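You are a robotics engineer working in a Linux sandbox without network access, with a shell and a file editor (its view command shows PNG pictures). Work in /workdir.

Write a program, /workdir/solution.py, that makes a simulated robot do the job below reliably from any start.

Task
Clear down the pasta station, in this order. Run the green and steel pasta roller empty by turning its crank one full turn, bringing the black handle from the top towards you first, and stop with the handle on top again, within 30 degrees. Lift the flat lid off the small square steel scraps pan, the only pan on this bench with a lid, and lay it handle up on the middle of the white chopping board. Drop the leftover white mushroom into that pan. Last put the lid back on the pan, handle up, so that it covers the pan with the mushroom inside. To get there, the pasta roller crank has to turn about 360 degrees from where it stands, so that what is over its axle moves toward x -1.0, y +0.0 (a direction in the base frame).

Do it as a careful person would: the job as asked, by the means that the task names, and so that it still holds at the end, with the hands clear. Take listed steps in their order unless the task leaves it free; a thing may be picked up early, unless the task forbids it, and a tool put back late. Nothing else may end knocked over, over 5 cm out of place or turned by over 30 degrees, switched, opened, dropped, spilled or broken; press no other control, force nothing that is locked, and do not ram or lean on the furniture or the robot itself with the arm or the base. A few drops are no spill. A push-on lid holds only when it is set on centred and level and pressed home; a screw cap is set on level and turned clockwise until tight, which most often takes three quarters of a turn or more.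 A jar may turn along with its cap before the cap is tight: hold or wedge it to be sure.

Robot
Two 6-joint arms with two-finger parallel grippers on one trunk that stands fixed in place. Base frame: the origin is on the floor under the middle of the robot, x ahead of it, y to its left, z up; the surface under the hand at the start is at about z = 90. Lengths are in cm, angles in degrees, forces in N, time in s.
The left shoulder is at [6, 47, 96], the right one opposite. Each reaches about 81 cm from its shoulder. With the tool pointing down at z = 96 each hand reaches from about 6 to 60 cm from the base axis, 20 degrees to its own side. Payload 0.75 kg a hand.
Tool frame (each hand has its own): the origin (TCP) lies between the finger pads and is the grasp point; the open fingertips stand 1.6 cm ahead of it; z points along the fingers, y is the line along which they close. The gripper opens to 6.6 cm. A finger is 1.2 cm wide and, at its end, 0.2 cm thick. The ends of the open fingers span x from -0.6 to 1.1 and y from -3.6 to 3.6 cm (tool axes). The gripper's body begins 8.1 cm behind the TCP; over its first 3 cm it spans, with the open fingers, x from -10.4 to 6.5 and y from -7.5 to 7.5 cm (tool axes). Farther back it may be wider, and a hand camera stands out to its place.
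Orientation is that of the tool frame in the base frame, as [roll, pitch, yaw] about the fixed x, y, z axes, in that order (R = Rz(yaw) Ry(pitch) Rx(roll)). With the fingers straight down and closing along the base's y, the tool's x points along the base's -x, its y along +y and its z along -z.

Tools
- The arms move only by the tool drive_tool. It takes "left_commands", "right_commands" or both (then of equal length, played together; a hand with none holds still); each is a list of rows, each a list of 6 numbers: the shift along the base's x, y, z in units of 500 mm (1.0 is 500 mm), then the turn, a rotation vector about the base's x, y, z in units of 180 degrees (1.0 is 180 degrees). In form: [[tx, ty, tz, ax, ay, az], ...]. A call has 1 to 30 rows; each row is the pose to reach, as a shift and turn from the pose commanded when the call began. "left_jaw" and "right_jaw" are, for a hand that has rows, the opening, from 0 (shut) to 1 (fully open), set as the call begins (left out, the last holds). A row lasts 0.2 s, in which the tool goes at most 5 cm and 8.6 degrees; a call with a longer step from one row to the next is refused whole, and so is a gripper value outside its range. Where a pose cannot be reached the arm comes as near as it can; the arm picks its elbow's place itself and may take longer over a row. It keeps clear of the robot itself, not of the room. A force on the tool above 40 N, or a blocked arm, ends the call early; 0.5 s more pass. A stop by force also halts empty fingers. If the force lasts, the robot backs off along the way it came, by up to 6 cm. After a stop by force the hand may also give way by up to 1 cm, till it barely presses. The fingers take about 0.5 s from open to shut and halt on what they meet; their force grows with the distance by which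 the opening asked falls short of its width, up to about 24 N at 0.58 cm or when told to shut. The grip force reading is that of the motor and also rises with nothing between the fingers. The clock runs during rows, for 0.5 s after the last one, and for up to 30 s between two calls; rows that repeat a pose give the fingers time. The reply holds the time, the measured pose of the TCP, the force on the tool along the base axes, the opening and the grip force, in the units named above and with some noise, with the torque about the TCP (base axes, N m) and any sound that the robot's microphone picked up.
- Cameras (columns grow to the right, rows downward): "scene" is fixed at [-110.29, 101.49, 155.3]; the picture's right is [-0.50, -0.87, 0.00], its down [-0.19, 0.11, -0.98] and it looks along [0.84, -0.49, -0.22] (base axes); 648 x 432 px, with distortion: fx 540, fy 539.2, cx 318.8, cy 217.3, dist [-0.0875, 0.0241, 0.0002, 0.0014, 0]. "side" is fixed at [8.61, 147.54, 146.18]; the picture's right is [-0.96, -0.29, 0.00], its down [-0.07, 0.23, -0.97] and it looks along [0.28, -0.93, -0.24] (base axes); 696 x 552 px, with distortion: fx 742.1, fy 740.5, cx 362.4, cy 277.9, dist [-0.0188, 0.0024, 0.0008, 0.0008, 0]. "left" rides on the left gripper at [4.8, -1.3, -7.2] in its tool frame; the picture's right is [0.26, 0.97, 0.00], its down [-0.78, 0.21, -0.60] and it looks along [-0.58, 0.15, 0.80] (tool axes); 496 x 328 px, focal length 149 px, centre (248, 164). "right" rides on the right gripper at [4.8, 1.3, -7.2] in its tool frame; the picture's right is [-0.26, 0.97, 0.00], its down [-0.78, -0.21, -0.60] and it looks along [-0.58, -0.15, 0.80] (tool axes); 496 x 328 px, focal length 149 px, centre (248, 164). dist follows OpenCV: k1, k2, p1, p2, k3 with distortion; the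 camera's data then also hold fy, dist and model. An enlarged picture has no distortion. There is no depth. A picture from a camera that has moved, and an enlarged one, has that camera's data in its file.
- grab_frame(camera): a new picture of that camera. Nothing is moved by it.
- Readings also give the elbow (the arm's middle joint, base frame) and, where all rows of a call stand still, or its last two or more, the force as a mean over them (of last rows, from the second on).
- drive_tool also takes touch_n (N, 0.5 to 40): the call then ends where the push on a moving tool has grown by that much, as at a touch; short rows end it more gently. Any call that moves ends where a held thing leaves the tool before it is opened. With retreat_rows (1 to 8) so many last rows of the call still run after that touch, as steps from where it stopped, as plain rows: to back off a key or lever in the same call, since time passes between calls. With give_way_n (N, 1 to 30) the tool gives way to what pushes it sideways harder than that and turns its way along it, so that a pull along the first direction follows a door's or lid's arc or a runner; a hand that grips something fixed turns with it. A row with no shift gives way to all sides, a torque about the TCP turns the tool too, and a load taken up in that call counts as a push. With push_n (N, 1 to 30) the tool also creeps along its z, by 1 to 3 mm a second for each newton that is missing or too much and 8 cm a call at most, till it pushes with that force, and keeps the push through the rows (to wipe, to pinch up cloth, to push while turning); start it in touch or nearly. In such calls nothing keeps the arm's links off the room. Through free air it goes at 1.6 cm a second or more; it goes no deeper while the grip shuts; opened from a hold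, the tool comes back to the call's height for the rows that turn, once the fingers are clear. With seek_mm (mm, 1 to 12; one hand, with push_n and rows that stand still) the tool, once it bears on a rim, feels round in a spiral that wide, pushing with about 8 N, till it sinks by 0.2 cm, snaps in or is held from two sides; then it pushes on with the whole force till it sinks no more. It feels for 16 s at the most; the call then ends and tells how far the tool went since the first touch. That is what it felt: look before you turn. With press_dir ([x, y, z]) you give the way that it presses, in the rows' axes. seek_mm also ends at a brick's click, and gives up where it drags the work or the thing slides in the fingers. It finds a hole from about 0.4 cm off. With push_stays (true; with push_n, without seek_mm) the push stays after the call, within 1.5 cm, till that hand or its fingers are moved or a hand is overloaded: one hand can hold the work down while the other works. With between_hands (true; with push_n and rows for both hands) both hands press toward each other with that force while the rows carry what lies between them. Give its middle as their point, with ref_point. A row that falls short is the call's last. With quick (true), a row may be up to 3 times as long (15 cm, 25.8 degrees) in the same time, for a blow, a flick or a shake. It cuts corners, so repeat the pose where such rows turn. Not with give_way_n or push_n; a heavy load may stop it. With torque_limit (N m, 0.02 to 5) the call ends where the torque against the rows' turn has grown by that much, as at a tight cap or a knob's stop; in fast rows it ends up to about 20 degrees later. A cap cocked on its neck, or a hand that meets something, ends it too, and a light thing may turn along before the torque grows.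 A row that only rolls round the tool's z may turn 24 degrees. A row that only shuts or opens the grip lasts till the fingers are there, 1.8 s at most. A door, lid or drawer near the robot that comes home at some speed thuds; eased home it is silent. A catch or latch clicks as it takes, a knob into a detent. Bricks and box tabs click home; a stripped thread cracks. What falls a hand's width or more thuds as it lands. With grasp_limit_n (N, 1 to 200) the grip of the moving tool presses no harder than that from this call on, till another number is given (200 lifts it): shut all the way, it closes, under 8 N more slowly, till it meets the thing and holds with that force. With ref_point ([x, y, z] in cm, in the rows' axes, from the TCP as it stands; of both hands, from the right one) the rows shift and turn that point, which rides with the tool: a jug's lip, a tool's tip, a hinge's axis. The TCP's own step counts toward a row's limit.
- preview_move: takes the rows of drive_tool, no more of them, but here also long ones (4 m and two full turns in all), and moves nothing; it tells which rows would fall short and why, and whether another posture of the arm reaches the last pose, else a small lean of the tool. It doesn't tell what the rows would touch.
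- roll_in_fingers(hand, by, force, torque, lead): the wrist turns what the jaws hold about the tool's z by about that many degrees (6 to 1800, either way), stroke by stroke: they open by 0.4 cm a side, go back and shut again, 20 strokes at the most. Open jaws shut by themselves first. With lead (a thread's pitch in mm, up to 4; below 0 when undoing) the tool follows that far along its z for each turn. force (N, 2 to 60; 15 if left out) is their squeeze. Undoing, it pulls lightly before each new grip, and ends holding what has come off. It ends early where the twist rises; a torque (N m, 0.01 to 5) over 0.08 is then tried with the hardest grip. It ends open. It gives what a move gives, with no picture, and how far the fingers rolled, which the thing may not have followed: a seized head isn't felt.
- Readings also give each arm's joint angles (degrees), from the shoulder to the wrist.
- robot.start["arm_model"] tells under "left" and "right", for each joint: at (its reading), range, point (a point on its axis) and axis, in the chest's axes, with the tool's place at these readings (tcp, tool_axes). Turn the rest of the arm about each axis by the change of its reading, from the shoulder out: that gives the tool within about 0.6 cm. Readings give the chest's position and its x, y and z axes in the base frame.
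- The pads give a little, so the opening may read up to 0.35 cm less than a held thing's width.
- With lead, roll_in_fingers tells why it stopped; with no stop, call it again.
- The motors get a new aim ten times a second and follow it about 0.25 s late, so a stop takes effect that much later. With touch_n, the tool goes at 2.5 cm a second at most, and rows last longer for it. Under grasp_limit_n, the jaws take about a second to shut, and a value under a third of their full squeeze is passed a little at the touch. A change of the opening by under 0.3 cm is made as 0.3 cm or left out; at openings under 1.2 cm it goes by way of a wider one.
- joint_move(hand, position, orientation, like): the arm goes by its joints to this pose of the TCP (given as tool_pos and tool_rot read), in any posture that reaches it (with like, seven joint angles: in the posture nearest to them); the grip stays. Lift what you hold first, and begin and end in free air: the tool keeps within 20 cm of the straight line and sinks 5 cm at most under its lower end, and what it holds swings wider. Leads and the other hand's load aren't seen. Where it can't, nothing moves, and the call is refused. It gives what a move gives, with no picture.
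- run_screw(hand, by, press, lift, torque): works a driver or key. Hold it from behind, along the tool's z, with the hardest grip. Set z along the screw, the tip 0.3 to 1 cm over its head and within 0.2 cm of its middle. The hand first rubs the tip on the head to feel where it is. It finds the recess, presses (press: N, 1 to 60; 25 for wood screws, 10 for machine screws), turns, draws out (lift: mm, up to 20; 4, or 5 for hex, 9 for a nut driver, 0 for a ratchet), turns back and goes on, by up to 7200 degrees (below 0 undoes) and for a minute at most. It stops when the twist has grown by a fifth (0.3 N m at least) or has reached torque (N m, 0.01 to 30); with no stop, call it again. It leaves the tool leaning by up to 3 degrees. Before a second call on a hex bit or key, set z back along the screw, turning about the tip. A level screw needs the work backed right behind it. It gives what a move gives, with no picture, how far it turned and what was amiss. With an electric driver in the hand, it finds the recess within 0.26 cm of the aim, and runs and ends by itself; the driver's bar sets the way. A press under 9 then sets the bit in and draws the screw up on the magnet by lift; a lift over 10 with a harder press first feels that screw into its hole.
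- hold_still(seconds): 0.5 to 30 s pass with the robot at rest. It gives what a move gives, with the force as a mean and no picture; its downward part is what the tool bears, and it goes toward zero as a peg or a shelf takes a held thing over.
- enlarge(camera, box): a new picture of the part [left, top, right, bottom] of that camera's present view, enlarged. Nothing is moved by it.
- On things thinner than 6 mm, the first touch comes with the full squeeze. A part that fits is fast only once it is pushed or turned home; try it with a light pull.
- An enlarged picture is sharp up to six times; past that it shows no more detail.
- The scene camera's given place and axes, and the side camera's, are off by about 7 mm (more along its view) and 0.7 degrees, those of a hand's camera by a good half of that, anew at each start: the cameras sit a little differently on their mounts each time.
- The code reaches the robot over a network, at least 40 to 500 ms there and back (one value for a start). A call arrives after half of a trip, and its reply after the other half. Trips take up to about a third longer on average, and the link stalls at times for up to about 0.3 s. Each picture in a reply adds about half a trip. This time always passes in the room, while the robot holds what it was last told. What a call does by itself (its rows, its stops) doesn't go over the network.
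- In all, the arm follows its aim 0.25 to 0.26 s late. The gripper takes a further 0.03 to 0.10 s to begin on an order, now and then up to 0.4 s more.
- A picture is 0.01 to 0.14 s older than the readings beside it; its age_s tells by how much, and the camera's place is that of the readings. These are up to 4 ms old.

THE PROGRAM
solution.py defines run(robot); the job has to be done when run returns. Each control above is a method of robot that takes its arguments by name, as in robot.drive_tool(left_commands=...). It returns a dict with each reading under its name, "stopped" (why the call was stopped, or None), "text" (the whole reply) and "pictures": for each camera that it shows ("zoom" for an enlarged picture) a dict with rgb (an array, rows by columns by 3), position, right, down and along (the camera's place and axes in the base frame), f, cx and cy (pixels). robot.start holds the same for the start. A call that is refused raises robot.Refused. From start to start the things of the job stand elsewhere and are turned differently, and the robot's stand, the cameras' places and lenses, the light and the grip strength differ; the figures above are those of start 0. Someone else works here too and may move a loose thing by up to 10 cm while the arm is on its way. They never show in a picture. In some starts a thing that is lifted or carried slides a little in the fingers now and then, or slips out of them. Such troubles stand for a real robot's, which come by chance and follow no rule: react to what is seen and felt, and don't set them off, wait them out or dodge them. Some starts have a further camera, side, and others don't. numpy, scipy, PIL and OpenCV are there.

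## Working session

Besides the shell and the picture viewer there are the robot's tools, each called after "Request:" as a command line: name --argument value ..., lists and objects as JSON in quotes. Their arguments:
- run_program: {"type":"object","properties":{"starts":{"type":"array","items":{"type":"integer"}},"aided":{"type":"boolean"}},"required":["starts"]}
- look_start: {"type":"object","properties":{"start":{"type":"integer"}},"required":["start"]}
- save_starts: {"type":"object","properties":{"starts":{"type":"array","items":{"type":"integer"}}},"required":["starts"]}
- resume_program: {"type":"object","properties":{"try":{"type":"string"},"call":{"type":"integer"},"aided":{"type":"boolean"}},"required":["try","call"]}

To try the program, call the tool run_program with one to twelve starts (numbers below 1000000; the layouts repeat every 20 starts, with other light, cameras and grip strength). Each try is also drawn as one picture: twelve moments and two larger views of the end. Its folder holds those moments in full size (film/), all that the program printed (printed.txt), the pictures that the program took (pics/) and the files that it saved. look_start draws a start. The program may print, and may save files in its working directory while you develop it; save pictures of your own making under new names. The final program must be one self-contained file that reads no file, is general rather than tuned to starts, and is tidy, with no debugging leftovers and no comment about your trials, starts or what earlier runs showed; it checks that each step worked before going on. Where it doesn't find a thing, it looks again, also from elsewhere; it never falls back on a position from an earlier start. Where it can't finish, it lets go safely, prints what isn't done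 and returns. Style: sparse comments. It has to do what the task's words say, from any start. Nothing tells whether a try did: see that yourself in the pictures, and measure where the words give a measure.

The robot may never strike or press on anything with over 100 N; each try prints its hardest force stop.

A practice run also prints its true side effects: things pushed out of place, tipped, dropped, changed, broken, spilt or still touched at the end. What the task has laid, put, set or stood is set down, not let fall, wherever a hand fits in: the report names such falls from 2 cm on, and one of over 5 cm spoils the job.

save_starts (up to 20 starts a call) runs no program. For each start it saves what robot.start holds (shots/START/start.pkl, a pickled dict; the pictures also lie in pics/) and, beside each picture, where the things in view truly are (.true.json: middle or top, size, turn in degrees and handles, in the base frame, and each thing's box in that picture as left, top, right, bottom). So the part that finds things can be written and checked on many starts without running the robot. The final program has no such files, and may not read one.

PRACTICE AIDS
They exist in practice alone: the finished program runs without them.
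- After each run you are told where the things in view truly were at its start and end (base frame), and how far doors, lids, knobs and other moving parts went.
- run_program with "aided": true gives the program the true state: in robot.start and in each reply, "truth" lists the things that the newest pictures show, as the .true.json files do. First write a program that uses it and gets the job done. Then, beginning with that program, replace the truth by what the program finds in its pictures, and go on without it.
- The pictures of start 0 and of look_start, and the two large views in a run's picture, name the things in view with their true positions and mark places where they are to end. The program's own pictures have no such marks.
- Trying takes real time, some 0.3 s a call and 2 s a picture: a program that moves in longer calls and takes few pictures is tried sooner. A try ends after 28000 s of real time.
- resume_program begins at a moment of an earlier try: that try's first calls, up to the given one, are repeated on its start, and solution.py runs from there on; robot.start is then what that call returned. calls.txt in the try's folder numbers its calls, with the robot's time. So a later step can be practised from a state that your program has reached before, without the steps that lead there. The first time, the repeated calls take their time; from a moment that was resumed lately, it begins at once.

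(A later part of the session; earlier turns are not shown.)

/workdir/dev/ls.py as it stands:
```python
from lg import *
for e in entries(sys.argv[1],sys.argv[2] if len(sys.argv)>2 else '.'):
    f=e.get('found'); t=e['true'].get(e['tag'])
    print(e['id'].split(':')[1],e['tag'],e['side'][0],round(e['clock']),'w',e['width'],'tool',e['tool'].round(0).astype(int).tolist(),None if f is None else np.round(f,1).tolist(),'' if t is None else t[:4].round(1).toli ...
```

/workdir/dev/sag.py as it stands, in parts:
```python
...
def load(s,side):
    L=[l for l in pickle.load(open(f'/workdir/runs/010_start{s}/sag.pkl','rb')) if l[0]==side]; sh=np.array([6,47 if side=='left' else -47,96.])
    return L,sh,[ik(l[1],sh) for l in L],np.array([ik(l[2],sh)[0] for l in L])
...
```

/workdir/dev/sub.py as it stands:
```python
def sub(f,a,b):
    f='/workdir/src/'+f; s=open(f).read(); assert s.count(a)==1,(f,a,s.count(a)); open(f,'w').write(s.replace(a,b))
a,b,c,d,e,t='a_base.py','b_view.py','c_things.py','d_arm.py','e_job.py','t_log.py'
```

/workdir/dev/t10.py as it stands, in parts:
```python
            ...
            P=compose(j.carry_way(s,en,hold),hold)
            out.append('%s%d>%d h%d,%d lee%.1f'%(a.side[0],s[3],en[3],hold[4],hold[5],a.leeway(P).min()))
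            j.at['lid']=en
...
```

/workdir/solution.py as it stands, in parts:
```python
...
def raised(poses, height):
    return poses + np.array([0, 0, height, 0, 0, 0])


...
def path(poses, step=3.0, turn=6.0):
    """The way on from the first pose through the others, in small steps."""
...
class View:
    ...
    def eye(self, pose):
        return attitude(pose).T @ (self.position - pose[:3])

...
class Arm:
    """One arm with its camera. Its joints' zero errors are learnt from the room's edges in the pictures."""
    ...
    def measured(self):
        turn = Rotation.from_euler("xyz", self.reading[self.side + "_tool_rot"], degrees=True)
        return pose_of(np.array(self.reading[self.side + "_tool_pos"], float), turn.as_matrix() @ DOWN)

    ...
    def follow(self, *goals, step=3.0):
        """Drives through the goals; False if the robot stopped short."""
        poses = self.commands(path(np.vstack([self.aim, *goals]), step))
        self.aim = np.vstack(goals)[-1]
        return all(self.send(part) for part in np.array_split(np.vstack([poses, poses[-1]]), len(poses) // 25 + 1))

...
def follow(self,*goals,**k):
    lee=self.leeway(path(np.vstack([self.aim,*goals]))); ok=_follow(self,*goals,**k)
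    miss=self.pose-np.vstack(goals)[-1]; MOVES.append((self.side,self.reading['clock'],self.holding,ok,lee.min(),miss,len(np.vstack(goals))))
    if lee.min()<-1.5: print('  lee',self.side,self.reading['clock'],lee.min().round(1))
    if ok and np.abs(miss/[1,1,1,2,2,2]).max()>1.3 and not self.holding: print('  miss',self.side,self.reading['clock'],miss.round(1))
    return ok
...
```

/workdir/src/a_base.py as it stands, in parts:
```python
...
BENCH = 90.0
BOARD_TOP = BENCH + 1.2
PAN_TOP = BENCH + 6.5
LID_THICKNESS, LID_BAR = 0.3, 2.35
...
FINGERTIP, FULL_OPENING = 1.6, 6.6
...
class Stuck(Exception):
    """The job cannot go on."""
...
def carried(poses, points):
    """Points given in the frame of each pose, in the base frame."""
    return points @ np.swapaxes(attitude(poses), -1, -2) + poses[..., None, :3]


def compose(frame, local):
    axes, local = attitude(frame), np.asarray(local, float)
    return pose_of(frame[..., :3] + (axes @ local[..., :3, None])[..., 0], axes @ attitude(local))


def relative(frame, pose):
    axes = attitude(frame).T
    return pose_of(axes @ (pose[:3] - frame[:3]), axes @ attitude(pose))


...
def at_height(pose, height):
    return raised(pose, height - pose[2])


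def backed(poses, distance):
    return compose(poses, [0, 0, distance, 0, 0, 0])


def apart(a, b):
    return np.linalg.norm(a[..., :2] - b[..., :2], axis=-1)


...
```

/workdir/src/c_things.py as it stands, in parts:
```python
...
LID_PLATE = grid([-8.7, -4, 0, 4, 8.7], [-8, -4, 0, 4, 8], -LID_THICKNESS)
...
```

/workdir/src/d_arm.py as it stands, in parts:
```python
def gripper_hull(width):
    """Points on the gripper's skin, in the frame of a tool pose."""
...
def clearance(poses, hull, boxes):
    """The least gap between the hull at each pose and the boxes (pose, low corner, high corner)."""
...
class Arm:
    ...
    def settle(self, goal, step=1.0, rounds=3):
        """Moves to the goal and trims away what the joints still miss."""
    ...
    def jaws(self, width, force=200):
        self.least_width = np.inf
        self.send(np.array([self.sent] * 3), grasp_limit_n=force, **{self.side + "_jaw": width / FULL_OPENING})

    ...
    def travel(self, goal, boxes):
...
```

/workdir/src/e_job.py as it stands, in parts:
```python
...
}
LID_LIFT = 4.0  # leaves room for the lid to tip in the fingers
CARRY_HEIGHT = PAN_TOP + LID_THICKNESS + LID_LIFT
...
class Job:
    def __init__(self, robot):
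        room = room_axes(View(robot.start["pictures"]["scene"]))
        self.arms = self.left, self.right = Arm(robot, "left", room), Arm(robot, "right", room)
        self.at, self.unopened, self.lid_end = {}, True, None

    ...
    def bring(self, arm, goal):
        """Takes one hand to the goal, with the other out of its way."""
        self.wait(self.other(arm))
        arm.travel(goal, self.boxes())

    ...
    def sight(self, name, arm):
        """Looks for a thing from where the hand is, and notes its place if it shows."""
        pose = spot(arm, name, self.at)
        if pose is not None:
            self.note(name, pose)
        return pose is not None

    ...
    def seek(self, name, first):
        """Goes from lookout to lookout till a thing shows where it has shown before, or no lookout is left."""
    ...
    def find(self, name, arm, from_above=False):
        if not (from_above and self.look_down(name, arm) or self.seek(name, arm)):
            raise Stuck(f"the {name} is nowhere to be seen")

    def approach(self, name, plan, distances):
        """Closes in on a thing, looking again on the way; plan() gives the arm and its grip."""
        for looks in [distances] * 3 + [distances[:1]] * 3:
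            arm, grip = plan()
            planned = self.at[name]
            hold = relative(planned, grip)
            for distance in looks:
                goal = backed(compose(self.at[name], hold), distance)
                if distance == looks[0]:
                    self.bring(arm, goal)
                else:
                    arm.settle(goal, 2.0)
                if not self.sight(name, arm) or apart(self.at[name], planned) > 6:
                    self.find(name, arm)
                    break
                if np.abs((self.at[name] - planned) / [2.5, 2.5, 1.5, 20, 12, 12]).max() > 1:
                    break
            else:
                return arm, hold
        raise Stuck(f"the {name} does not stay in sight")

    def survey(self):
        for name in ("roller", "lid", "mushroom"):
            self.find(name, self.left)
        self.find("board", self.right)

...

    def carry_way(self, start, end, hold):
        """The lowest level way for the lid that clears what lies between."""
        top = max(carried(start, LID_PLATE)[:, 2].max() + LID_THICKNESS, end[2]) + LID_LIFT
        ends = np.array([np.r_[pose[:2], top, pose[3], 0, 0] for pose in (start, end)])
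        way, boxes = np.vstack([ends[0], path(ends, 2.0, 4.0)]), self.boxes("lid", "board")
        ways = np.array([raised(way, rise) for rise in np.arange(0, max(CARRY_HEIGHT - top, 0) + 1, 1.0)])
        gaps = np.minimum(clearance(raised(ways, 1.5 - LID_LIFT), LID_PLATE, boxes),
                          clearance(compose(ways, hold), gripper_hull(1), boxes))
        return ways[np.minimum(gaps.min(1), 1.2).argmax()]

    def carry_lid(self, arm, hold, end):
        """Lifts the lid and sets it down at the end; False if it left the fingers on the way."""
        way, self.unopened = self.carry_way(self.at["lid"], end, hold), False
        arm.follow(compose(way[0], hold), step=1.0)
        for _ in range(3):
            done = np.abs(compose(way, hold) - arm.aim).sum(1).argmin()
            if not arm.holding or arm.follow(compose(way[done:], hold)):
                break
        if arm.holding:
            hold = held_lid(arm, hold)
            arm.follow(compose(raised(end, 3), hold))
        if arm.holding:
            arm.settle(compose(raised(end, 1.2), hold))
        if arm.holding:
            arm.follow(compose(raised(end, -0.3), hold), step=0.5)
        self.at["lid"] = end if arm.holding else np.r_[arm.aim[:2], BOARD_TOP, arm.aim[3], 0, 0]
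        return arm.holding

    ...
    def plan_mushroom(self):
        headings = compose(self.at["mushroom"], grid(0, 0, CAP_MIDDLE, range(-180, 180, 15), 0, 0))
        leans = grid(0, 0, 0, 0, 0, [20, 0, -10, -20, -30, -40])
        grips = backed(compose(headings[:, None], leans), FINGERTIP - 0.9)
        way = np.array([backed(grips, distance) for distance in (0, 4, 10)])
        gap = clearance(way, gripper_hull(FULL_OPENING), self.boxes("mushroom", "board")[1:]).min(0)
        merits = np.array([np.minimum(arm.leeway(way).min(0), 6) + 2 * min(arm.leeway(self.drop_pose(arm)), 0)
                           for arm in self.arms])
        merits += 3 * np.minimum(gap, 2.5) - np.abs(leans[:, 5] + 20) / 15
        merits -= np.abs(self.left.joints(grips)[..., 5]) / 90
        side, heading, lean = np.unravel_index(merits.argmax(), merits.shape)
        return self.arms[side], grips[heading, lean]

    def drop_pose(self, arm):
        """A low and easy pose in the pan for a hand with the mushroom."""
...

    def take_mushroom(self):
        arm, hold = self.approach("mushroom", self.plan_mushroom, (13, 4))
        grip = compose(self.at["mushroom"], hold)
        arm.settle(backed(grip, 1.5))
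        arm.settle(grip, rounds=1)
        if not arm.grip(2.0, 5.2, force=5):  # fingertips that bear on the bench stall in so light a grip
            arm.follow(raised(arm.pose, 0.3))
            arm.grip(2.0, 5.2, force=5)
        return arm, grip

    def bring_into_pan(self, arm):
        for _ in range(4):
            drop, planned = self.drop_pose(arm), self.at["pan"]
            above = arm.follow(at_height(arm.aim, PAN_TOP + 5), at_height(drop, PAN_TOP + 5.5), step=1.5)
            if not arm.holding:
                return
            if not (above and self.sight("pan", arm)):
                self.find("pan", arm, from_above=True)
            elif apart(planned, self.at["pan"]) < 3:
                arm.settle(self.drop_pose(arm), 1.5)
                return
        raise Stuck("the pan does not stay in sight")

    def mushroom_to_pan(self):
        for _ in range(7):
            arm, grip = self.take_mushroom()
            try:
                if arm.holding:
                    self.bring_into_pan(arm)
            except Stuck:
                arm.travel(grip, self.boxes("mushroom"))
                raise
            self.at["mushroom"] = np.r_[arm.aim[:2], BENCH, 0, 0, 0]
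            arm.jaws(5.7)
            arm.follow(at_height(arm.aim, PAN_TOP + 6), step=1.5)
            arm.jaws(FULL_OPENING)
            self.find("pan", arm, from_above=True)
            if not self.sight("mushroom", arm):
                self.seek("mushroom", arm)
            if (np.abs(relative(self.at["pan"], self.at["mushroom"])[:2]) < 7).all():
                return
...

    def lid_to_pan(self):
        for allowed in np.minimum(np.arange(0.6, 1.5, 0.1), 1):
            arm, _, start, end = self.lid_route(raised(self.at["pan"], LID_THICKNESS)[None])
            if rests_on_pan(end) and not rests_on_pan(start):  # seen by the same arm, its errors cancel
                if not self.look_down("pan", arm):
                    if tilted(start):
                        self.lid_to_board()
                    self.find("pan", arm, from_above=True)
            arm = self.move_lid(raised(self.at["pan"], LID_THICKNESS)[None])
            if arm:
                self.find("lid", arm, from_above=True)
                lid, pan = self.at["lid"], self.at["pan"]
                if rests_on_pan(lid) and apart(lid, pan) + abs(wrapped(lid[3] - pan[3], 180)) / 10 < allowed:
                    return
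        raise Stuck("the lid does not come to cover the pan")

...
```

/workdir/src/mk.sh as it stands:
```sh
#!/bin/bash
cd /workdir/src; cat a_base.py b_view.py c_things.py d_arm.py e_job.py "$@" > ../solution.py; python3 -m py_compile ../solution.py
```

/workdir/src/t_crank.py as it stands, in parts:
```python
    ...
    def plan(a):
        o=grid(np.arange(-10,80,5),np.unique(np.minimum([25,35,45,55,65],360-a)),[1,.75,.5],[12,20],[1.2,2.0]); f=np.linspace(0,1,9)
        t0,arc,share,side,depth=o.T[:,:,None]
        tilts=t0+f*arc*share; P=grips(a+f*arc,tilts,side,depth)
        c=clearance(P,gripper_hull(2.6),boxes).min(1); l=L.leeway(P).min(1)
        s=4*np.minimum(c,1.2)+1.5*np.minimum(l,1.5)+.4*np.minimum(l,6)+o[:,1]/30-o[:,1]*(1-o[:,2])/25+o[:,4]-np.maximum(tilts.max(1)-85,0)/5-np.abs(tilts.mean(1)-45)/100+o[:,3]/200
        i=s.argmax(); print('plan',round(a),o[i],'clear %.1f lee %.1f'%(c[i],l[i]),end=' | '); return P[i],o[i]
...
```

View /workdir/my/a.png

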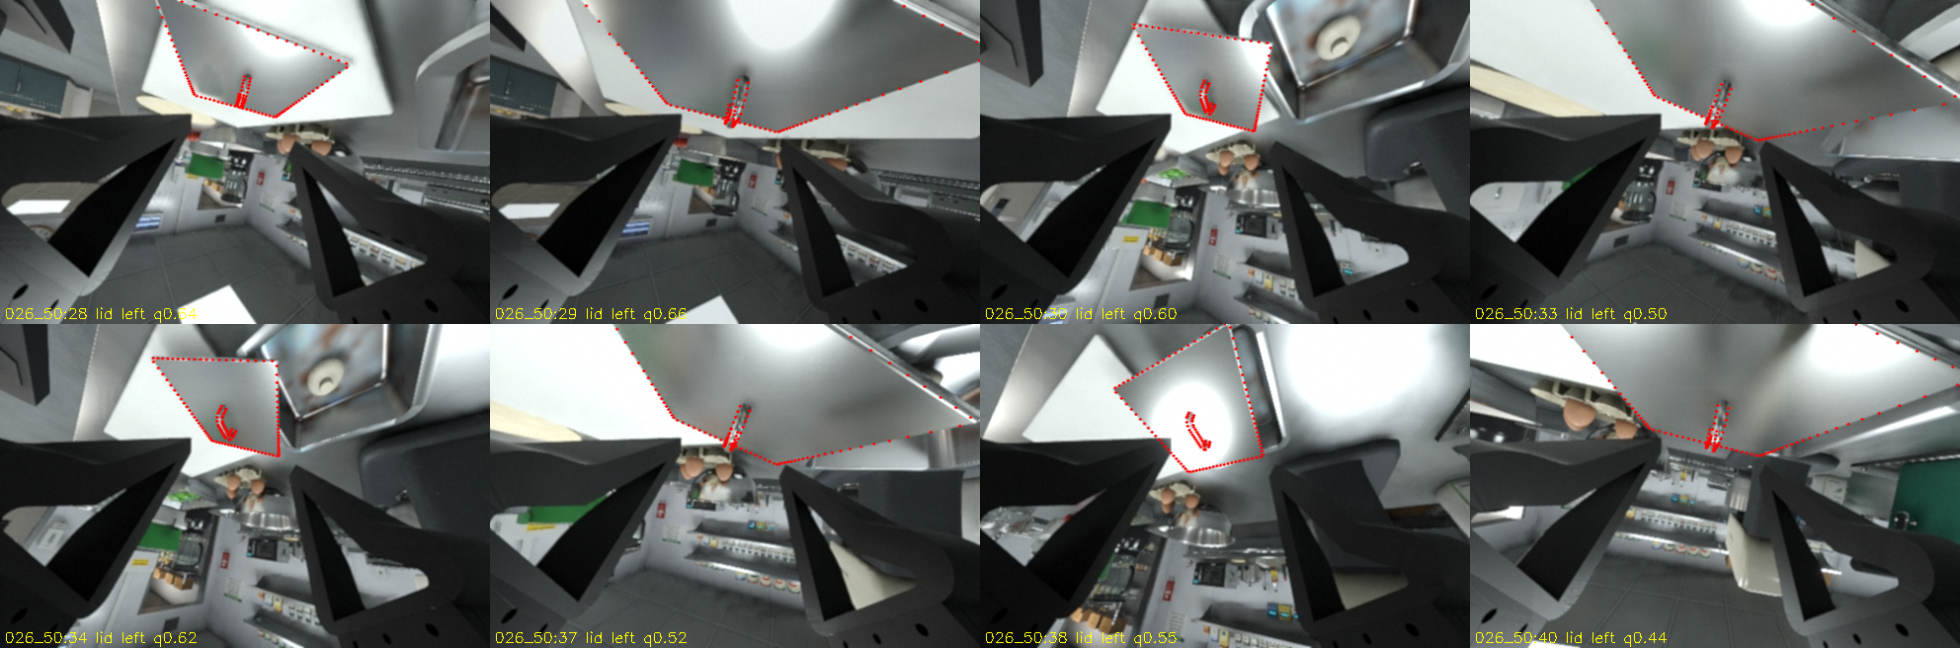

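```bash
cd /workdir && grep -H "left the tool" runs/0{16,17,18,19,20,21,22,23,24,25,26}*/printed.txt | sed 's/printed.txt//; s/; the comm.*//; s/: the held.*//' | cut -c1-100; awk '$2>355 && $2<375' runs/026_start50/calls.txt; cat src/t_fric.py | head -20; python - <<'EOF'
import pickle,numpy as np
np.set_printoptions(suppress=True,precision=2)
for m in pickle.load(open('/workdir/runs/026_start50/moves.pkl','rb')):
    if 358<m[1]<373 or 394<m[1]<409 or 432<m[1]<446: print(m[0],m[1],m[2],m[3],round(m[4],1),m[5])
EOF
```

```text
runs/016_start13/:  STOP 239.9 stopped in row 19 (right hand)
runs/016_start13/:  STOP 264.7 stopped in row 12 (right hand)
runs/017_start0/:  STOP 281.1 stopped in row 9 (left hand)
runs/022_start33/:  STOP 308.4 stopped in row 4 (right hand)
runs/022_start33/:  STOP 409.1 stopped in row 7 (left hand)
runs/023_start32/:  STOP 377.8 stopped in row 7 (left hand)
runs/023_start36/:  STOP 382.0 stopped in row 6 (left hand)
runs/024_start38/:  STOP 352.5 stopped in row 12 (left hand)
runs/024_start45/:  STOP 293.0 stopped in row 5 (left hand)
runs/024_start53/:  STOP 420.1 stopped in row 6 (left hand)
runs/026_start50/:  STOP 371.8 stopped in row 15 (left hand)
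runs/026_start50/:  STOP 407.6 stopped in row 9 (left hand)
runs/026_start50/:  STOP 445.3 stopped in row 12 (left hand)
runs/026_start65/:  STOP 343.7 stopped in row 3 (left hand)
196 355.5 s enlarge
197 357.7 s drive_tool
198 358.8 s drive_tool
199 358.9 s grab_frame
200 359.8 s enlarge
201 361.6 s drive_tool
202 363.4 s drive_tool
203 364.9 s drive_tool
204 367.7 s drive_tool
205 371.8 s drive_tool
206 373.2 s drive_tool
def run(robot):
    bench=(np.zeros(6),np.array([-99,-199,0]),np.array([199,199,BENCH]))
    for side,sg in(('left',1),('right',-1)):
        L=Arm(robot,side,np.eye(3))
        def at(st,z=112,az=-50*sg,t=45):
            r=np.sqrt(st**2-(z+20*np.cos(np.radians(t))-96)**2)+20*np.sin(np.radians(t))
            return compose(np.r_[L.shoulder[:2],0,az,0,0],[r,0,z,0,0,-t])
        L.travel(at(42),[bench])
        o=[]
        for st in (46,50,53,55,57,58.5,59.5,58.5,57,55,53,50,46):
            ok=L.move(at(st,z=108),step=2); F=np.array(L.reading[side+'_wrist_force']); e=L.pose-L.aim
            o.append('%s:%.0f%s(%.1f)'%(st,np.linalg.norm(F),'' if ok else 'STOP',e[2]))
        print(side,*o)
        o=[]
        L.move(at(56,z=108))
        for dz in (1,2,3,5,7,5,3,2,1,0):
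            ok=L.move(raised(at(56,z=108),dz)); F=np.array(L.reading[side+'_wrist_force']); e=L.pose-L.aim
            o.append('%s:%.0f%s(%.1f)'%(dz,np.linalg.norm(F),'' if ok else 'STOP',e[2]))
        print('  updown',*o)
        if side=='left':
left 358.8 False True 3.9 [-0.02 -0.07 -0.13  0.15  0.74 -0.36]
left 363.4 False True 1.5 [ 0.06  0.07 -0.06  0.86  0.66 -0.9 ]
left 367.7 True True -0.8 [ 0.21  0.03 -0.35  0.56  1.12 -0.56]
left 371.8 False False -0.8 [ -2.76 -13.68  -0.08 -21.41 -27.42   5.12]
left 395.4 False True 4.6 [ 0.04  0.15 -0.13 -0.07  0.08 -0.28]
left 401.0 False True 2.2 [-0.02  0.11 -0.03 -0.34 -0.01 -0.29]
left 404.9 True True 2.6 [-0.01  0.09 -0.47 -0.01  0.48 -0.05]
left 407.6 False False 3.9 [ -1.89 -10.66  -0.12 -15.03 -19.49   3.86]
left 432.6 False True 4.5 [ 0.06  0.22 -0.07 -0.06  0.28 -0.03]
left 438.1 False True 2.6 [-0.06  0.19  0.02 -0.2   0.07  0.07]
left 441.9 True True 3.0 [ 0.01  0.11 -0.45 -0.2   0.49  0.54]
left 445.3 False False 4.8 [ 0.08  0.11  0.11 -0.25  0.18 -0.05]
```

```bash
cd /workdir && cat > src/t_slip.py <<'EOF'

def run(robot):
    A=Arm(robot,'left',np.eye(3)); ims=[]
    def st(tag,pic=True):
        r=A.reading; print(tag,r['clock'],'w',r['left_width'],'F',r['left_finger_force'],A.measured().round(1),(r.get('stopped') or '')[:70],[ (t['centre'],t.get('yaw')) for t in r.get('truth') or [] if t['name']=='sixth-size lid'])
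        if pic:
            z=robot.enlarge(camera='left',box=[165,70,331,180]); im=z['pictures']['zoom']['rgb'][:,:,::-1].copy(); cv2.putText(im,tag,(5,20),0,.7,(0,255,255),2); ims.append(im)
    np.set_printoptions(suppress=True)
    st('grip')
    A.follow(raised(A.aim,9),step=1.0); st('lift')
    for i in range(2): A.reading=robot.hold_still(seconds=4); st('hold%d'%i)
    goal=np.array([46.,8,103.4,0,1,-55]); W=path([A.aim,goal],2.,4.)
    for i,part in enumerate(np.array_split(W,4)):
        A.follow(part); st('move%d'%i)
    cv2.imwrite('slip.png',np.vstack([np.hstack(ims[:4]),np.hstack(ims[4:8])]))
EOF
cp solution.py /tmp/solution_keep.py; bash src/mk.sh t_slip.py
```

```text
(no output)
```

Request:
resume_program --try "026_start50" --call 203 --aided true

```text
start 50: the program ran to its end; ended at 388 s after 15 calls; force stops 0; side effects: pan lid was dropped, not set down; sixth-size lid was let fall 6 cm into its place; picture: runs/027_start50/film.png
truly, at the start (base frame, cm): pasta roller crank middle [58.5, 36.9, 108.9], turned to 0.0 degrees (shut 0.0, open 360.0); sixth-size lid middle [48.0, 9.0, 98.1], turned 0.0 degrees; white prep board middle [46.0, -20.0, 90.6], turned 90.0 degrees; mushroom middle [52.0, 29.5, 91.5], turned -35.0 degrees; sixth-size pan middle [48.0, 9.0, 93.2], turned 0.0 degrees; pizza base middle [44.0, -50.0, 90.3], turned 0.0 degrees; ramekin of garlic oil middle [37.0, -68.0, 92.0], turned 0.0 degrees; measuring jug middle [43.0, -80.0, 97.2], turned 90.0 degrees; front pasta roll middle [54.3, 52.0, 101.5], turned to 0.0 degrees (shut 0.0, open 360.0); washed lettuce heart middle [67.2, -46.0, 92.4], turned 30.0 degrees; washed lettuce heart middle [67.3, -55.1, 92.4], turned 15.0 degrees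; third-size pan middle [67.0, -55.0, 93.2], turned 90.0 degrees
truly, at the end (base frame, cm): pasta roller crank middle [58.3, 36.9, 108.9], turned to 361.8 degrees (shut 0.0, open 360.0); sixth-size lid middle [44.7, -7.7, 95.6], turned -37.0 degrees; white prep board middle [46.0, -20.0, 90.6], turned 90.0 degrees; mushroom middle [49.5, 8.7, 91.9], turned -36.0 degrees; sixth-size pan middle [48.0, 9.2, 93.2], turned 0.0 degrees; egg middle [69.7, -15.5, 93.8], turned 79.0 degrees; egg middle [64.2, -21.0, 93.9], turned 40.0 degrees; stand mixer middle [84.0, 23.0, 101.2], turned 90.0 degrees; egg tray middle [67.0, -21.0, 91.4], turned 0.0 degrees; stand mixer speed dial middle [75.5, 30.3, 118.8], turned to 0.0 degrees (shut 0.0, open 120.0); stand mixer head middle [82.9, 23.0, 118.6], turned to 0.0 degrees (shut 0.0, open 50.0); egg middle [69.8, -26.5, 93.9], turned 0.0 degrees; pizza base middle [44.0, -50.0, 90.3], turned 0.0 degrees; front pasta roll middle [54.3, 52.0, 101.5], turned to -361.8 degrees (shut 0.0, open 360.0)
truly, parts that move: pasta roller crank turns from 0 (shut) to 360 (open) degrees: 0 at the start, -1 to 361.8 on the way, 361.8 at the end; front pasta roll turns from 0 (shut) to 360 (open) degrees: 0 at the start, -361.8 to 1 on the way, -361.8 at the end; back pasta roll turns from 0 (shut) to 360 (open) degrees: 0 at the start, -1 to 361.8 on the way, 361.8 at the end; stand mixer speed dial turns from 0 (shut) to 120 (open) degrees: 0 at the start, 0 to 0 on the way, 0 at the end; stand mixer head turns from 0 (shut) to 50 (open) degrees: 0 at the start, 0 to 0 on the way, 0 at the end; stand mixer beater turns from 0 (shut) to 180 (open) degrees: 0 at the start, 0 to 0 on the way, 0 at the end
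grip 364.9 w 0.7 F 25.6 [ 43.1 -14.8  94.2 -47.4 -45.8 -35.9]  [([43.1, -14.8, 92.8], -61.0)]
lift 368.1 w 0.7 F 25.3 [ 43.3 -15.  103.6 -46.7 -45.8 -36.4]  [([43.4, -15.0, 102.1], -60.0)]
hold0 372.9 w 0.7 F 25.0 [ 43.3 -15.  103.6 -46.7 -45.8 -36.4]  [([43.4, -15.0, 102.1], -60.0)]
hold1 377.6 w 0.7 F 25.3 [ 43.3 -15.  103.6 -46.7 -45.8 -36.4]  [([43.4, -15.0, 102.1], -60.0)]
move0 380.2 w 0.7 F 25.2 [ 44.2  -8.7 103.5 -33.9 -32.5 -41.6]  [([44.3, -8.5, 102.2], -44.0)]
move1 382.4 w 0.0 F 19.7 [ 44.6  -5.5 104.1 -27.  -26.2 -44.9] stopped in row 5 (left hand): the held thing left the tool; the comman [([44.7, -7.7, 95.6], -37.0)]
move2 385.2 w 0.0 F 19.8 [ 45.2   2.4 104.6 -10.7 -11.2 -51.5]  [([44.7, -7.7, 95.6], -37.0)]
move3 387.6 w 0.0 F 19.6 [ 46.    8.  104.7   0.5   0.5 -56.1]  [([44.7, -7.7, 95.6], -37.0)]
```

```bash
cd /workdir && bash src/mk.sh t_log.py && cd dev && cat > t22.py <<'EOF'
from lg import *
W=[]
for d in sorted(glob.glob('/workdir/runs/02[3456]*')):
    L=pickle.load(open(d+'/log.pkl','rb'))
    w=[e['width'] for e in L if e['tag']=='pan' and 2<e['width']<6]
    z=[e['found'][2]-96.5 for e in L if e['tag']=='pan' and e['side']=='left' and e['found'] is not None]
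    n=sum(e['tag']=='mushroom' and e['tool'][2]<98 for e in L)
    lean=[round(e['tool'][5]) for e in L if e['tag']=='mushroom' and e['tool'][2]<98]
    W.append('%s w%s dz%.1f n%d %s'%(d[-2:],w[:1],np.mean(z) if z else 9,n,lean[-1:]))
print('; '.join(W))
EOF
python t22.py; awk '$2>276 && $2<300' ../runs/026_start65/calls.txt; python - <<'EOF'
import pickle,numpy as np
np.set_printoptions(suppress=True,precision=2)
for r,a,b in(('026_start65',276,300),('026_start65',325,345),('026_start49',270,295)):
  print(r)
  for m in pickle.load(open('/workdir/runs/%s/moves.pkl'%r,'rb')):
    if a<m[1]<b: print(' ',m[0],m[1],m[2],m[3],round(m[4],1),m[5])
EOF
python ls.py 026_start49 mushroom | cut -c1-140
```

```text
23 w[4.03] dz0.0 n1 [-15]; 29 w[4.0] dz0.0 n1 [-19]; 30 w[3.91] dz0.0 n1 [-30]; 31 w[3.85] dz0.0 n1 [-18]; 32 w[3.95] dz0.0 n1 [-20]; 34 w[4.06] dz0.0 n1 [-18]; 35 w[3.95] dz0.0 n1 [-19]; 36 w[3.98] dz0.0 n1 [-18]; 37 w[4.1] dz0.0 n1 [-20]; 38 w[3.8] dz0.0 n1 [-19]; 39 w[3.96] dz0.0 n1 [-19]; 40 w[4.24] dz0.0 n1 [-18]; 43 w[4.03] dz0.0 n1 [-15]; 44 w[4.22] dz0.0 n1 [-20]; 45 w[3.82] dz0.0 n1 [-29]; 52 w[] dz9.0 n0 []; 53 w[4.18] dz0.0 n1 [-19]; 56 w[4.12] dz0.0 n3 [-15]; 41 w[4.16] dz-0.0 n1 [-15]; 46 w[4.0] dz-0.1 n1 [-17]; 52 w[4.09] dz-0.3 n1 [-17]; 53 w[4.26] dz0.0 n1 [-19]; 57 w[4.0] dz0.0 n1 [-11]; 58 w[4.12] dz0.1 n1 [-19]; 64 w[4.12] dz0.1 n1 [-20]; 72 w[3.93] dz-0.3 n1 [-19]; 73 w[4.18] dz0.0 n1 [-19]; 76 w[3.92] dz0.2 n2 [-17]; 42 w[4.0] dz-0.1 n1 [-17]; 47 w[4.06] dz0.1 n1 [-26]; 48 w[4.0] dz-0.0 n1 [-22]; 49 w[4.01] dz0.0 n2 [-17]; 50 w[3.86] dz0.0 n1 [-30]; 51 w[3.87] dz0.0 n1 [-17]; 54 w[4.08] dz0.2 n1 [-18]; 55 w[4.03] dz1.0 n1 [-19]; 59 w[3.99] dz0.0 n1 [-19]; 60 w[3.97] dz-0.1 n1 [-17]; 63 w[4.16] dz-0.1 n1 [-15]; 65 w[3.96] dz0.1 n3 [-39]
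149 276.3 s drive_tool
150 277.4 s drive_tool
151 277.5 s grab_frame
152 277.9 s enlarge
153 279.5 s drive_tool
154 280.8 s drive_tool
155 281.8 s drive_tool
156 287.9 s drive_tool
157 289.6 s drive_tool
158 290.8 s drive_tool
159 294.7 s drive_tool
160 298.1 s drive_tool
161 299.8 s drive_tool
026_start65
  left 276.3 False True 13.6 [-0.12 -0.21 -0.08 -0.    0.97  0.46]
  left 277.4 False True 13.6 [ 0.02 -0.08 -0.02 -0.12  0.86  0.24]
  left 279.5 False True 13.0 [-0.05  0.   -0.04  0.21  1.01  0.53]
  left 280.8 False True 12.3 [-0.24 -0.03  0.32  0.49  0.95  0.31]
  left 281.8 False True 12.3 [-0.21 -0.02  0.29  0.58  1.    0.31]
  left 289.6 False True 13.3 [ 0.22  0.22  0.23  0.28  0.79 -0.03]
  left 298.1 False True 2.6 [ 0.07 -0.15  0.04  0.05  0.93  0.24]
026_start65
  left 326.0 False True 10.5 [-0.14 -0.02 -0.13 -0.12  0.54  0.5 ]
  left 328.1 False True 10.0 [ 0.02 -0.04  0.37  0.06  0.98  0.2 ]
  left 329.1 False True 10.0 [-0.11  0.12  0.06 -0.01  0.89  0.28]
  left 330.6 False True 9.0 [-0.02 -0.11  0.39  0.13  0.63 -0.11]
  left 331.7 False True 9.0 [ 0.05 -0.07  0.33 -0.86  0.63 -0.54]
  left 339.5 False True 9.8 [ 0.01  0.08 -0.01  0.16  1.06 -0.04]
  left 343.7 False False 2.8 [-1.14 30.04 -6.2  -4.15 11.73 -8.93]
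026_start49
  left 271.0 False True 7.9 [-0.22  0.   -0.02  0.01  0.85  0.42]
  left 272.9 False True 9.4 [-0.14 -0.08  0.03  0.05  0.99  0.41]
  left 274.1 False True 9.6 [-0.23 -0.15  0.04 -0.07  0.95  0.4 ]
  left 275.1 False True 9.6 [-0.14 -0.09  0.02 -0.06  0.7   0.48]
  left 280.1 True False 3.1 [ 3.19 19.29 -6.58 13.78 10.25 17.09]
  left 285.1 True True 1.4 [ 0.12 -0.08  0.56 -0.08 -1.26  0.57]
  left 290.1 True True 2.9 [ 0.14  0.01  0.56  0.26 -1.24  0.29]
  left 293.7 True True 3.9 [ 0.02 -0.02  0.57 -0.12 -1.13  0.3 ]
  left 294.8 True True 5.6 [-0.03 -0.01  0.15 -0.08 -1.17  0.49]
4 mushroom l 25 w 6.6 tool [22, 34, 122, -9, -5, -35] [47.3, 29.6, 90.0, 0.0, 0.0, 0.0] 
5 mushroom l 29 w 6.6 tool [26, 52, 127, -21, -21, -44] [47.5, 30.4, 90.0, 0.0, 0.0, 0.0] 
19 mushroom l 262 w 6.6 tool [43, 31, 104, -14, -4, -19] [47.5, 29.7, 90.0, 0.0, 0.0, 0.0] 
20 mushroom l 264 w 6.6 tool [46, 30, 96, -14, -4, -19] [52.1, 29.4, 90.0, 0.0, 0.0, 0.0] 
21 mushroom l 269 w 6.6 tool [48, 27, 104, 28, 11, -17] [52.9, 29.2, 90.0, 0.0, 0.0, 0.0] 
22 mushroom l 271 w 6.6 tool [51, 28, 96, 28, 11, -17] [53.0, 29.1, 90.0, 0.0, 0.0, 0.0] 
26 mushroom l 303 w 6.6 tool [44, 13, 112, -40, -15, -15] [48.4, 8.4, 90.0, 0.0, 0.0, 0.0] 
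```

```bash
cd /workdir/dev && python ls.py 026_start60 | cut -c1-140; python - <<'EOF'
import pickle,numpy as np
np.set_printoptions(suppress=True,precision=2)
L=pickle.load(open('/workdir/runs/026_start60/log.pkl','rb'))
for i in (0,5,10,13,len(L)-1): print(i,L[i].get('zeros'),L[i].get('mount'))
for m in pickle.load(open('/workdir/runs/026_start60/moves.pkl','rb')):
    if 95<m[1]<125: print(' ',m[0],m[1],m[2],m[3],round(m[4],1),m[5])
EOF
```

```text
0 roller l 8 w 6.59 tool [21, 33, 123, -4, -7, -37] [59.2, 42.2, 101.2, 1.1, 0.0, 0.0] 
1 roller l 12 w 6.59 tool [26, 52, 127, -23, -23, -44] [58.3, 39.4, 100.6, -2.4, 0.0, -0.0] 
2 lid l 17 w 6.59 tool [22, 34, 122, -8, -4, -35] [47.1, 11.7, 96.4, -0.5, 0.0, 0.0] 
3 lid l 21 w 6.59 tool [26, 52, 127, -21, -22, -44] [46.0, 8.2, 95.9, -3.3, 0.0, 0.0] 
4 lid l 25 w 6.59 tool [26, 31, 127, 0, 1, -51] None 
5 lid l 32 w 6.59 tool [22, 42, 122, -41, -29, -30] [46.6, 9.0, 96.1, -2.1, 0.0, 0.0] 
6 mushroom l 37 w 6.59 tool [22, 34, 122, -9, -5, -35] [49.8, 26.6, 90.0, 0.0, 0.0, 0.0] 
7 mushroom l 40 w 6.59 tool [26, 52, 127, -21, -22, -44] [48.8, 26.0, 90.0, 0.0, 0.0, 0.0] 
8 board r 4 w 6.59 tool [25, -26, 122, 23, 11, -36] [45.9, -19.1, 90.9, -0.2, 0.0, 0.0] 
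9 board r 48 w 6.59 tool [32, -17, 122, 32, 13, -21] [46.3, -19.2, 90.8, -0.2, -0.0, 0.0] 
10 roller l 58 w 6.59 tool [49, 30, 120, -92, 10, -41] [58.7, 41.7, 101.1, -0.3, -0.0, -0.0] 
11 roller l 61 w 6.59 tool [54, 33, 115, -90, 11, -40] [58.5, 41.4, 101.3, 0.9, 0.0, 0.0] 
12 crank l 167 w 6.59 tool [51, 32, 120, -89, 12, -46] 361.0 
13 lid l 174 w 6.59 tool [36, 9, 107, -1, -1, -55] [48.9, 10.2, 96.8, 0.2, 0.0, -0.0] 
14 lid l 179 w 6.59 tool [44, 10, 102, 1, 1, -55] [48.8, 10.1, 96.9, 0.3, -0.0, -0.0] 
15 held l 195 w 0.7 tool [42, -14, 103, -44, -45, -36] [-0.5, -0.0, 2.4, 0.2, 1.9, -54.5] 
16 lid r 220 w 6.59 tool [44, -21, 105, 124, 28, 8] [41.7, -14.1, 91.3, 122.4, -0.0, -0.0] 
17 lid r 224 w 6.59 tool [43, -17, 98, 127, 28, 8] [41.7, -14.1, 91.3, 122.7, 0.0, 0.0] 
18 held r 245 w 0.46 tool [46, -19, 98, 5, -9, -28] [-0.1, -0.0, 2.5, 4.6, -7.4, -28.2] 
19 board r 258 w 6.56 tool [24, -26, 122, 21, 14, -32] [46.3, -19.6, 91.0, -0.1, 0.0, -0.0] 
20 lid r 258 w 6.56 tool [24, -26, 122, 21, 14, -32] [47.2, -18.8, 90.9, -0.5, 0.0, -0.0] 
21 mushroom l 265 w 6.59 tool [45, 28, 104, -28, -10, -17] [50.3, 25.5, 90.0, 0.0, 0.0, 0.0] 
22 mushroom l 267 w 6.59 tool [49, 26, 96, -28, -10, -17] [50.3, 25.5, 90.0, 0.0, 0.0, 0.0] 
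23 pan l 278 w 3.97 tool [49, 10, 102, -30, -15, -30] [48.2, 9.8, 96.4, 0.1, -0.0, 0.0] 
24 pan l 289 w 6.56 tool [44, 13, 111, -39, -13, -15] [47.9, 9.9, 96.4, -0.3, -0.0, 0.0] 
25 mushroom l 289 w 6.56 tool [44, 13, 111, -39, -13, -15] [49.4, 9.2, 90.0, 0.0, 0.0, 0.0] 
26 lid r 299 w 6.56 tool [39, -19, 104, 0, -1, -37] [46.6, -19.1, 91.3, -0.2, -0.0, 0.0] 
27 lid r 303 w 6.56 tool [43, -19, 98, 0, -1, -37] [46.5, -19.1, 91.4, 0.1, -0.0, 0.0] 
28 held r 326 w 0.51 tool [43, -12, 98, 108, 36, 11] [-0.5, 0.1, 2.4, 0.5, 0.2, -36.6] 
29 pan l 347 w 6.56 tool [44, 13, 111, -39, -13, -15] [47.9, 9.9, 96.5, -0.2, -0.0, 0.0] 
30 lid l 353 w 6.56 tool [38, -1, 101, -67, -50, -28] [42.6, -12.3, 91.5, -75.9, -0.0, -0.0] 
31 lid l 358 w 6.56 tool [41, -8, 97, -68, -51, -27] [42.8, -12.2, 91.6, -75.7, -0.0, 0.0] 
32 held l 374 w 0.7 tool [47, 10, 103, -8, 5, -55] [-0.6, 0.0, 2.4, -7.8, 5.4, -54.9] 
33 lid l 388 w 6.59 tool [44, 14, 112, -39, -13, -15] [47.5, 9.7, 96.4, -0.6, 0.0, 0.0] 
0 [ 0.19  0.12  0.17  0.29 -3.08 -3.22] [-4.89 -1.02  7.22]
5 [-0.74  0.5   0.71 -0.09 -1.78 -2.94] [-4.89 -1.07  7.23]
10 [-1.03  0.6   0.85  0.02 -1.69 -3.07] [-4.89 -1.05  7.23]
13 [-1.01  0.61  0.86  0.12 -1.72 -3.06] [-4.9  -1.06  7.22]
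33 [-0.09  0.44  0.63 -0.02 -2.43 -3.03] [-4.9  -1.06  7.22]
  left 98.4 False True 6.9 [-0.12 -0.19  0.09 -0.36 -0.7  -0.57]
  left 102.6 True True 6.9 [-0.23 -0.17  0.24 -0.17 -0.5  -0.16]
  left 103.7 True True 10.6 [0. 0. 0. 0. 0. 0.]
  left 108.1 False True 4.9 [-0.05 -0.12  0.01 -0.09 -0.52 -0.32]
  left 111.5 True False 4.9 [-5.73 -0.3  -2.13  0.43 -0.19 17.88]
  left 112.5 True True 6.0 [-0.06  0.   -0.03 -0.02 -0.02  0.17]
  left 115.7 False True 3.0 [ 0.15 -0.21  0.87  0.32 -0.71 -0.43]
  left 116.7 False True 3.0 [ 0.03  0.05  0.01  0.03 -0.46 -0.34]
  left 122.2 True True 3.0 [-0.06  0.01 -1.41  0.76 -0.47  1.01]
  left 123.2 True True 8.1 [ 0.12  0.01  0.1   0.14 -0.17 -0.31]
```

```bash
cd /workdir/dev && cat > p2_edit.py <<'EOF'
from sub import *
s=open('/workdir/src/e_job.py').read()
def between(start,end,new):
    global s
    i=s.index(start); j=s.index(end,i); s=s[:i]+new+s[j:]
between('    def approach(','    def survey(','''    def approach(self, name, plan, distances):
        """Closes in on a thing, looking again on the way; plan() gives the arm and its grip.

        A thing that won't show from near is in the end taken where the lookouts have just seen it."""
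        for looks in (2, 2, 2, 1, 1, 0):
            arm, grip = plan()
            planned = self.at[name]
            hold = relative(planned, grip)
            self.bring(arm, backed(grip, distances[0]))
            for distance in distances[:looks]:
                if distance < distances[0]:
                    arm.settle(backed(compose(self.at[name], hold), distance), 2.0)
                if not self.sight(name, arm) or apart(self.at[name], planned) > 6:
                    self.find(name, arm)
                    break
                if np.abs((self.at[name] - planned) / [2.5, 2.5, 1.5, 20, 12, 12]).max() > 1:
                    break
            else:
                return arm, hold

''')
between('    def carry_way(','    def carry_lid(','''    def carry_way(self, start, end, hold):
        """A way for the level lid that keeps low, but clears what lies between even if the lid tips."""
        ends = np.array([start, end]) * [1, 1, 0, 1, 0, 0]
        way, boxes = np.vstack([ends[0], path(ends, 1.5, 4.0)]), self.boxes("lid", "board")
        heights = np.linspace(BOARD_TOP + LID_THICKNESS + LID_LIFT, CARRY_HEIGHT, 6)
        ways = np.array([raised(way, height) for height in heights])
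        gaps = np.minimum(clearance(raised(ways, 1.5 - LID_LIFT), LID_PLATE, boxes),
                          clearance(compose(ways, hold), gripper_hull(1), boxes))
        needed = heights[np.minimum(gaps, 1.2).argmax(0)]
        needed[0] = max(needed[0], carried(start, LID_PLATE)[:, 2].max() + LID_LIFT)
        way[:, 2] = (needed - apart(way[:, None], way)).max(1)
        return way

''')
between('    def take_mushroom(','    def lid_to_pan(','''    def take_mushroom(self):
        arm, hold = self.approach("mushroom", self.plan_mushroom, (13, 4))
        grip = raised(compose(self.at["mushroom"], hold), self.grip_rise)
        arm.settle(backed(grip, 1.5))
        arm.settle(grip, rounds=1)
        for _ in range(3):
            if arm.grip(2.0, 4.6, force=5) or arm.width < 2:
                break
            self.grip_rise += 0.3  # fingertips that bear on the bench stall in so light a grip
            arm.follow(raised(arm.pose, 0.3))
        if not arm.holding:
            arm.jaws(FULL_OPENING)
        arm.follow(backed(arm.aim, 12), step=1.5)
        if not arm.holding:
            self.grip_rise = np.clip(self.grip_rise - 0.3, -0.3, 0.6)
        return arm, grip

    def drop_in_pan(self, arm):
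        confirmed = False
        for _ in range(4):
            planned = self.at["pan"]
            arm.travel(at_height(self.drop_pose(arm), PAN_TOP + 5.5), self.boxes("mushroom"))
            if not arm.holding:
                return
            if (self.sight("pan", arm) or confirmed) and apart(planned, self.at["pan"]) < 3:
                arm.settle(self.drop_pose(arm), 1.5)
                self.at["mushroom"] = np.r_[arm.aim[:2], BENCH, 0, 0, 0]
                arm.jaws(5.7)
                arm.follow(at_height(arm.aim, PAN_TOP + 6), step=1.5)
                return
            self.find("pan", arm, from_above=True)
            confirmed = apart(planned, self.at["pan"]) < 3
        raise Stuck("the pan does not stay in sight")

    def mushroom_to_pan(self):
        for _ in range(7):
            arm, grip = self.take_mushroom()
            try:
                if arm.holding:
                    self.drop_in_pan(arm)
            except Stuck:
                arm.travel(backed(grip, 12), self.boxes("mushroom"))
                arm.follow(grip)
                raise
            arm.jaws(FULL_OPENING)
            self.find("pan", arm, from_above=True)
            if not self.sight("mushroom", arm):
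                self.seek("mushroom", arm)
            if (np.abs(relative(self.at["pan"], self.at["mushroom"])[:2]) < 7).all():
                return
        raise Stuck("the mushroom does not get into the pan")

''')
open('/workdir/src/e_job.py','w').write(s)
sub(e,'LID_LIFT = 4.0','LID_LIFT = 3.5')
sub(e,'for distance in (0, 4, 10)])','for distance in (0, 4, 8, 12)])')
sub(e,'self.at, self.unopened, self.lid_end = {}, True, None','self.at, self.unopened, self.lid_end, self.grip_rise = {}, True, None, 0.0')
sub(e,'raised(end, 3), hold','raised(end, LID_LIFT - 0.5), hold')
EOF
python p2_edit.py && sed -i "s/a.leeway(P).min()))/a.leeway(P).min())+' z'+','.join('%d'%(z-90) for z in j.carry_way(s,en,hold)[::4,2]))/" t10.py && python t10.py | sed -n '1,5p;14p;18p'
```

```text
0 l0>-74 h5,-55 lee3.0 z10,10,10,10,10 r105>0 h0,-37 lee9.3 z5,5,5,5,5,5,5 | r0>105 h0,-37 lee9.3 z5,5,5,5,5,5,5 l-74>0 h5,-55 lee3.0 z9,10,10,10,10 | 0.9s
1 r0>0 h13,-47 lee0.9 z10,10,10,8,5,5 | r0>0 h13,-47 lee0.9 z5,5,8,10,10,10 | 0.9s
2 l0>-60 h0,-55 lee2.9 z10,10,10,10,7 r119>29 h-17,-29 lee6.8 z5,5,5,5,5,5 | r29>119 h-17,-29 lee6.8 z5,5,5,5,5,5 l-60>0 h0,-55 lee2.9 z5,10,10,10,10 | 0.9s
3 l0>-74 h5,-55 lee3.0 z10,10,10,10,10 r105>0 h0,-37 lee9.3 z5,5,5,5,5,5,5 | r0>105 h0,-37 lee9.3 z5,5,5,5,5,5,5 l-74>0 h5,-55 lee3.0 z9,10,10,10,10 | 0.9s
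4 l0>-90 h13,-47 lee1.9 z10,10,10,10,10,10 r90>29 h-13,-47 lee5.0 z5,5,5,5,5 | r29>-15 h13,-47 lee2.4 z5,5,5,5 l-15>0 h-5,-55 lee4.0 z5,10,10,10 | 0.9s
13 l0>-90 h6,-46 lee5.7 z10,10,10,10,10,8 r90>0 h0,-37 lee8.3 z5,5,5,5,5,5 | r0>105 h-6,-46 lee3.4 z5,5,5,5,5,5,5 l-74>0 h6,-46 lee6.8 z6,10,10,10,10 | 0.8s
17 l0>-90 h13,-47 lee5.2 z10,10,10,10,10,10 r90>0 h0,-37 lee9.5 z5,5,5,5,5,5 | r0>-45 h17,-29 lee7.9 z5,5,5,5 l-45>0 h0,-55 lee5.1 z5,10,10,10,10 | 0.8s
```

```bash
cd /workdir && bash src/mk.sh t_log.py && python -c "import ast;ast.parse(open('solution.py').read())"
```

```text
(no output)
```

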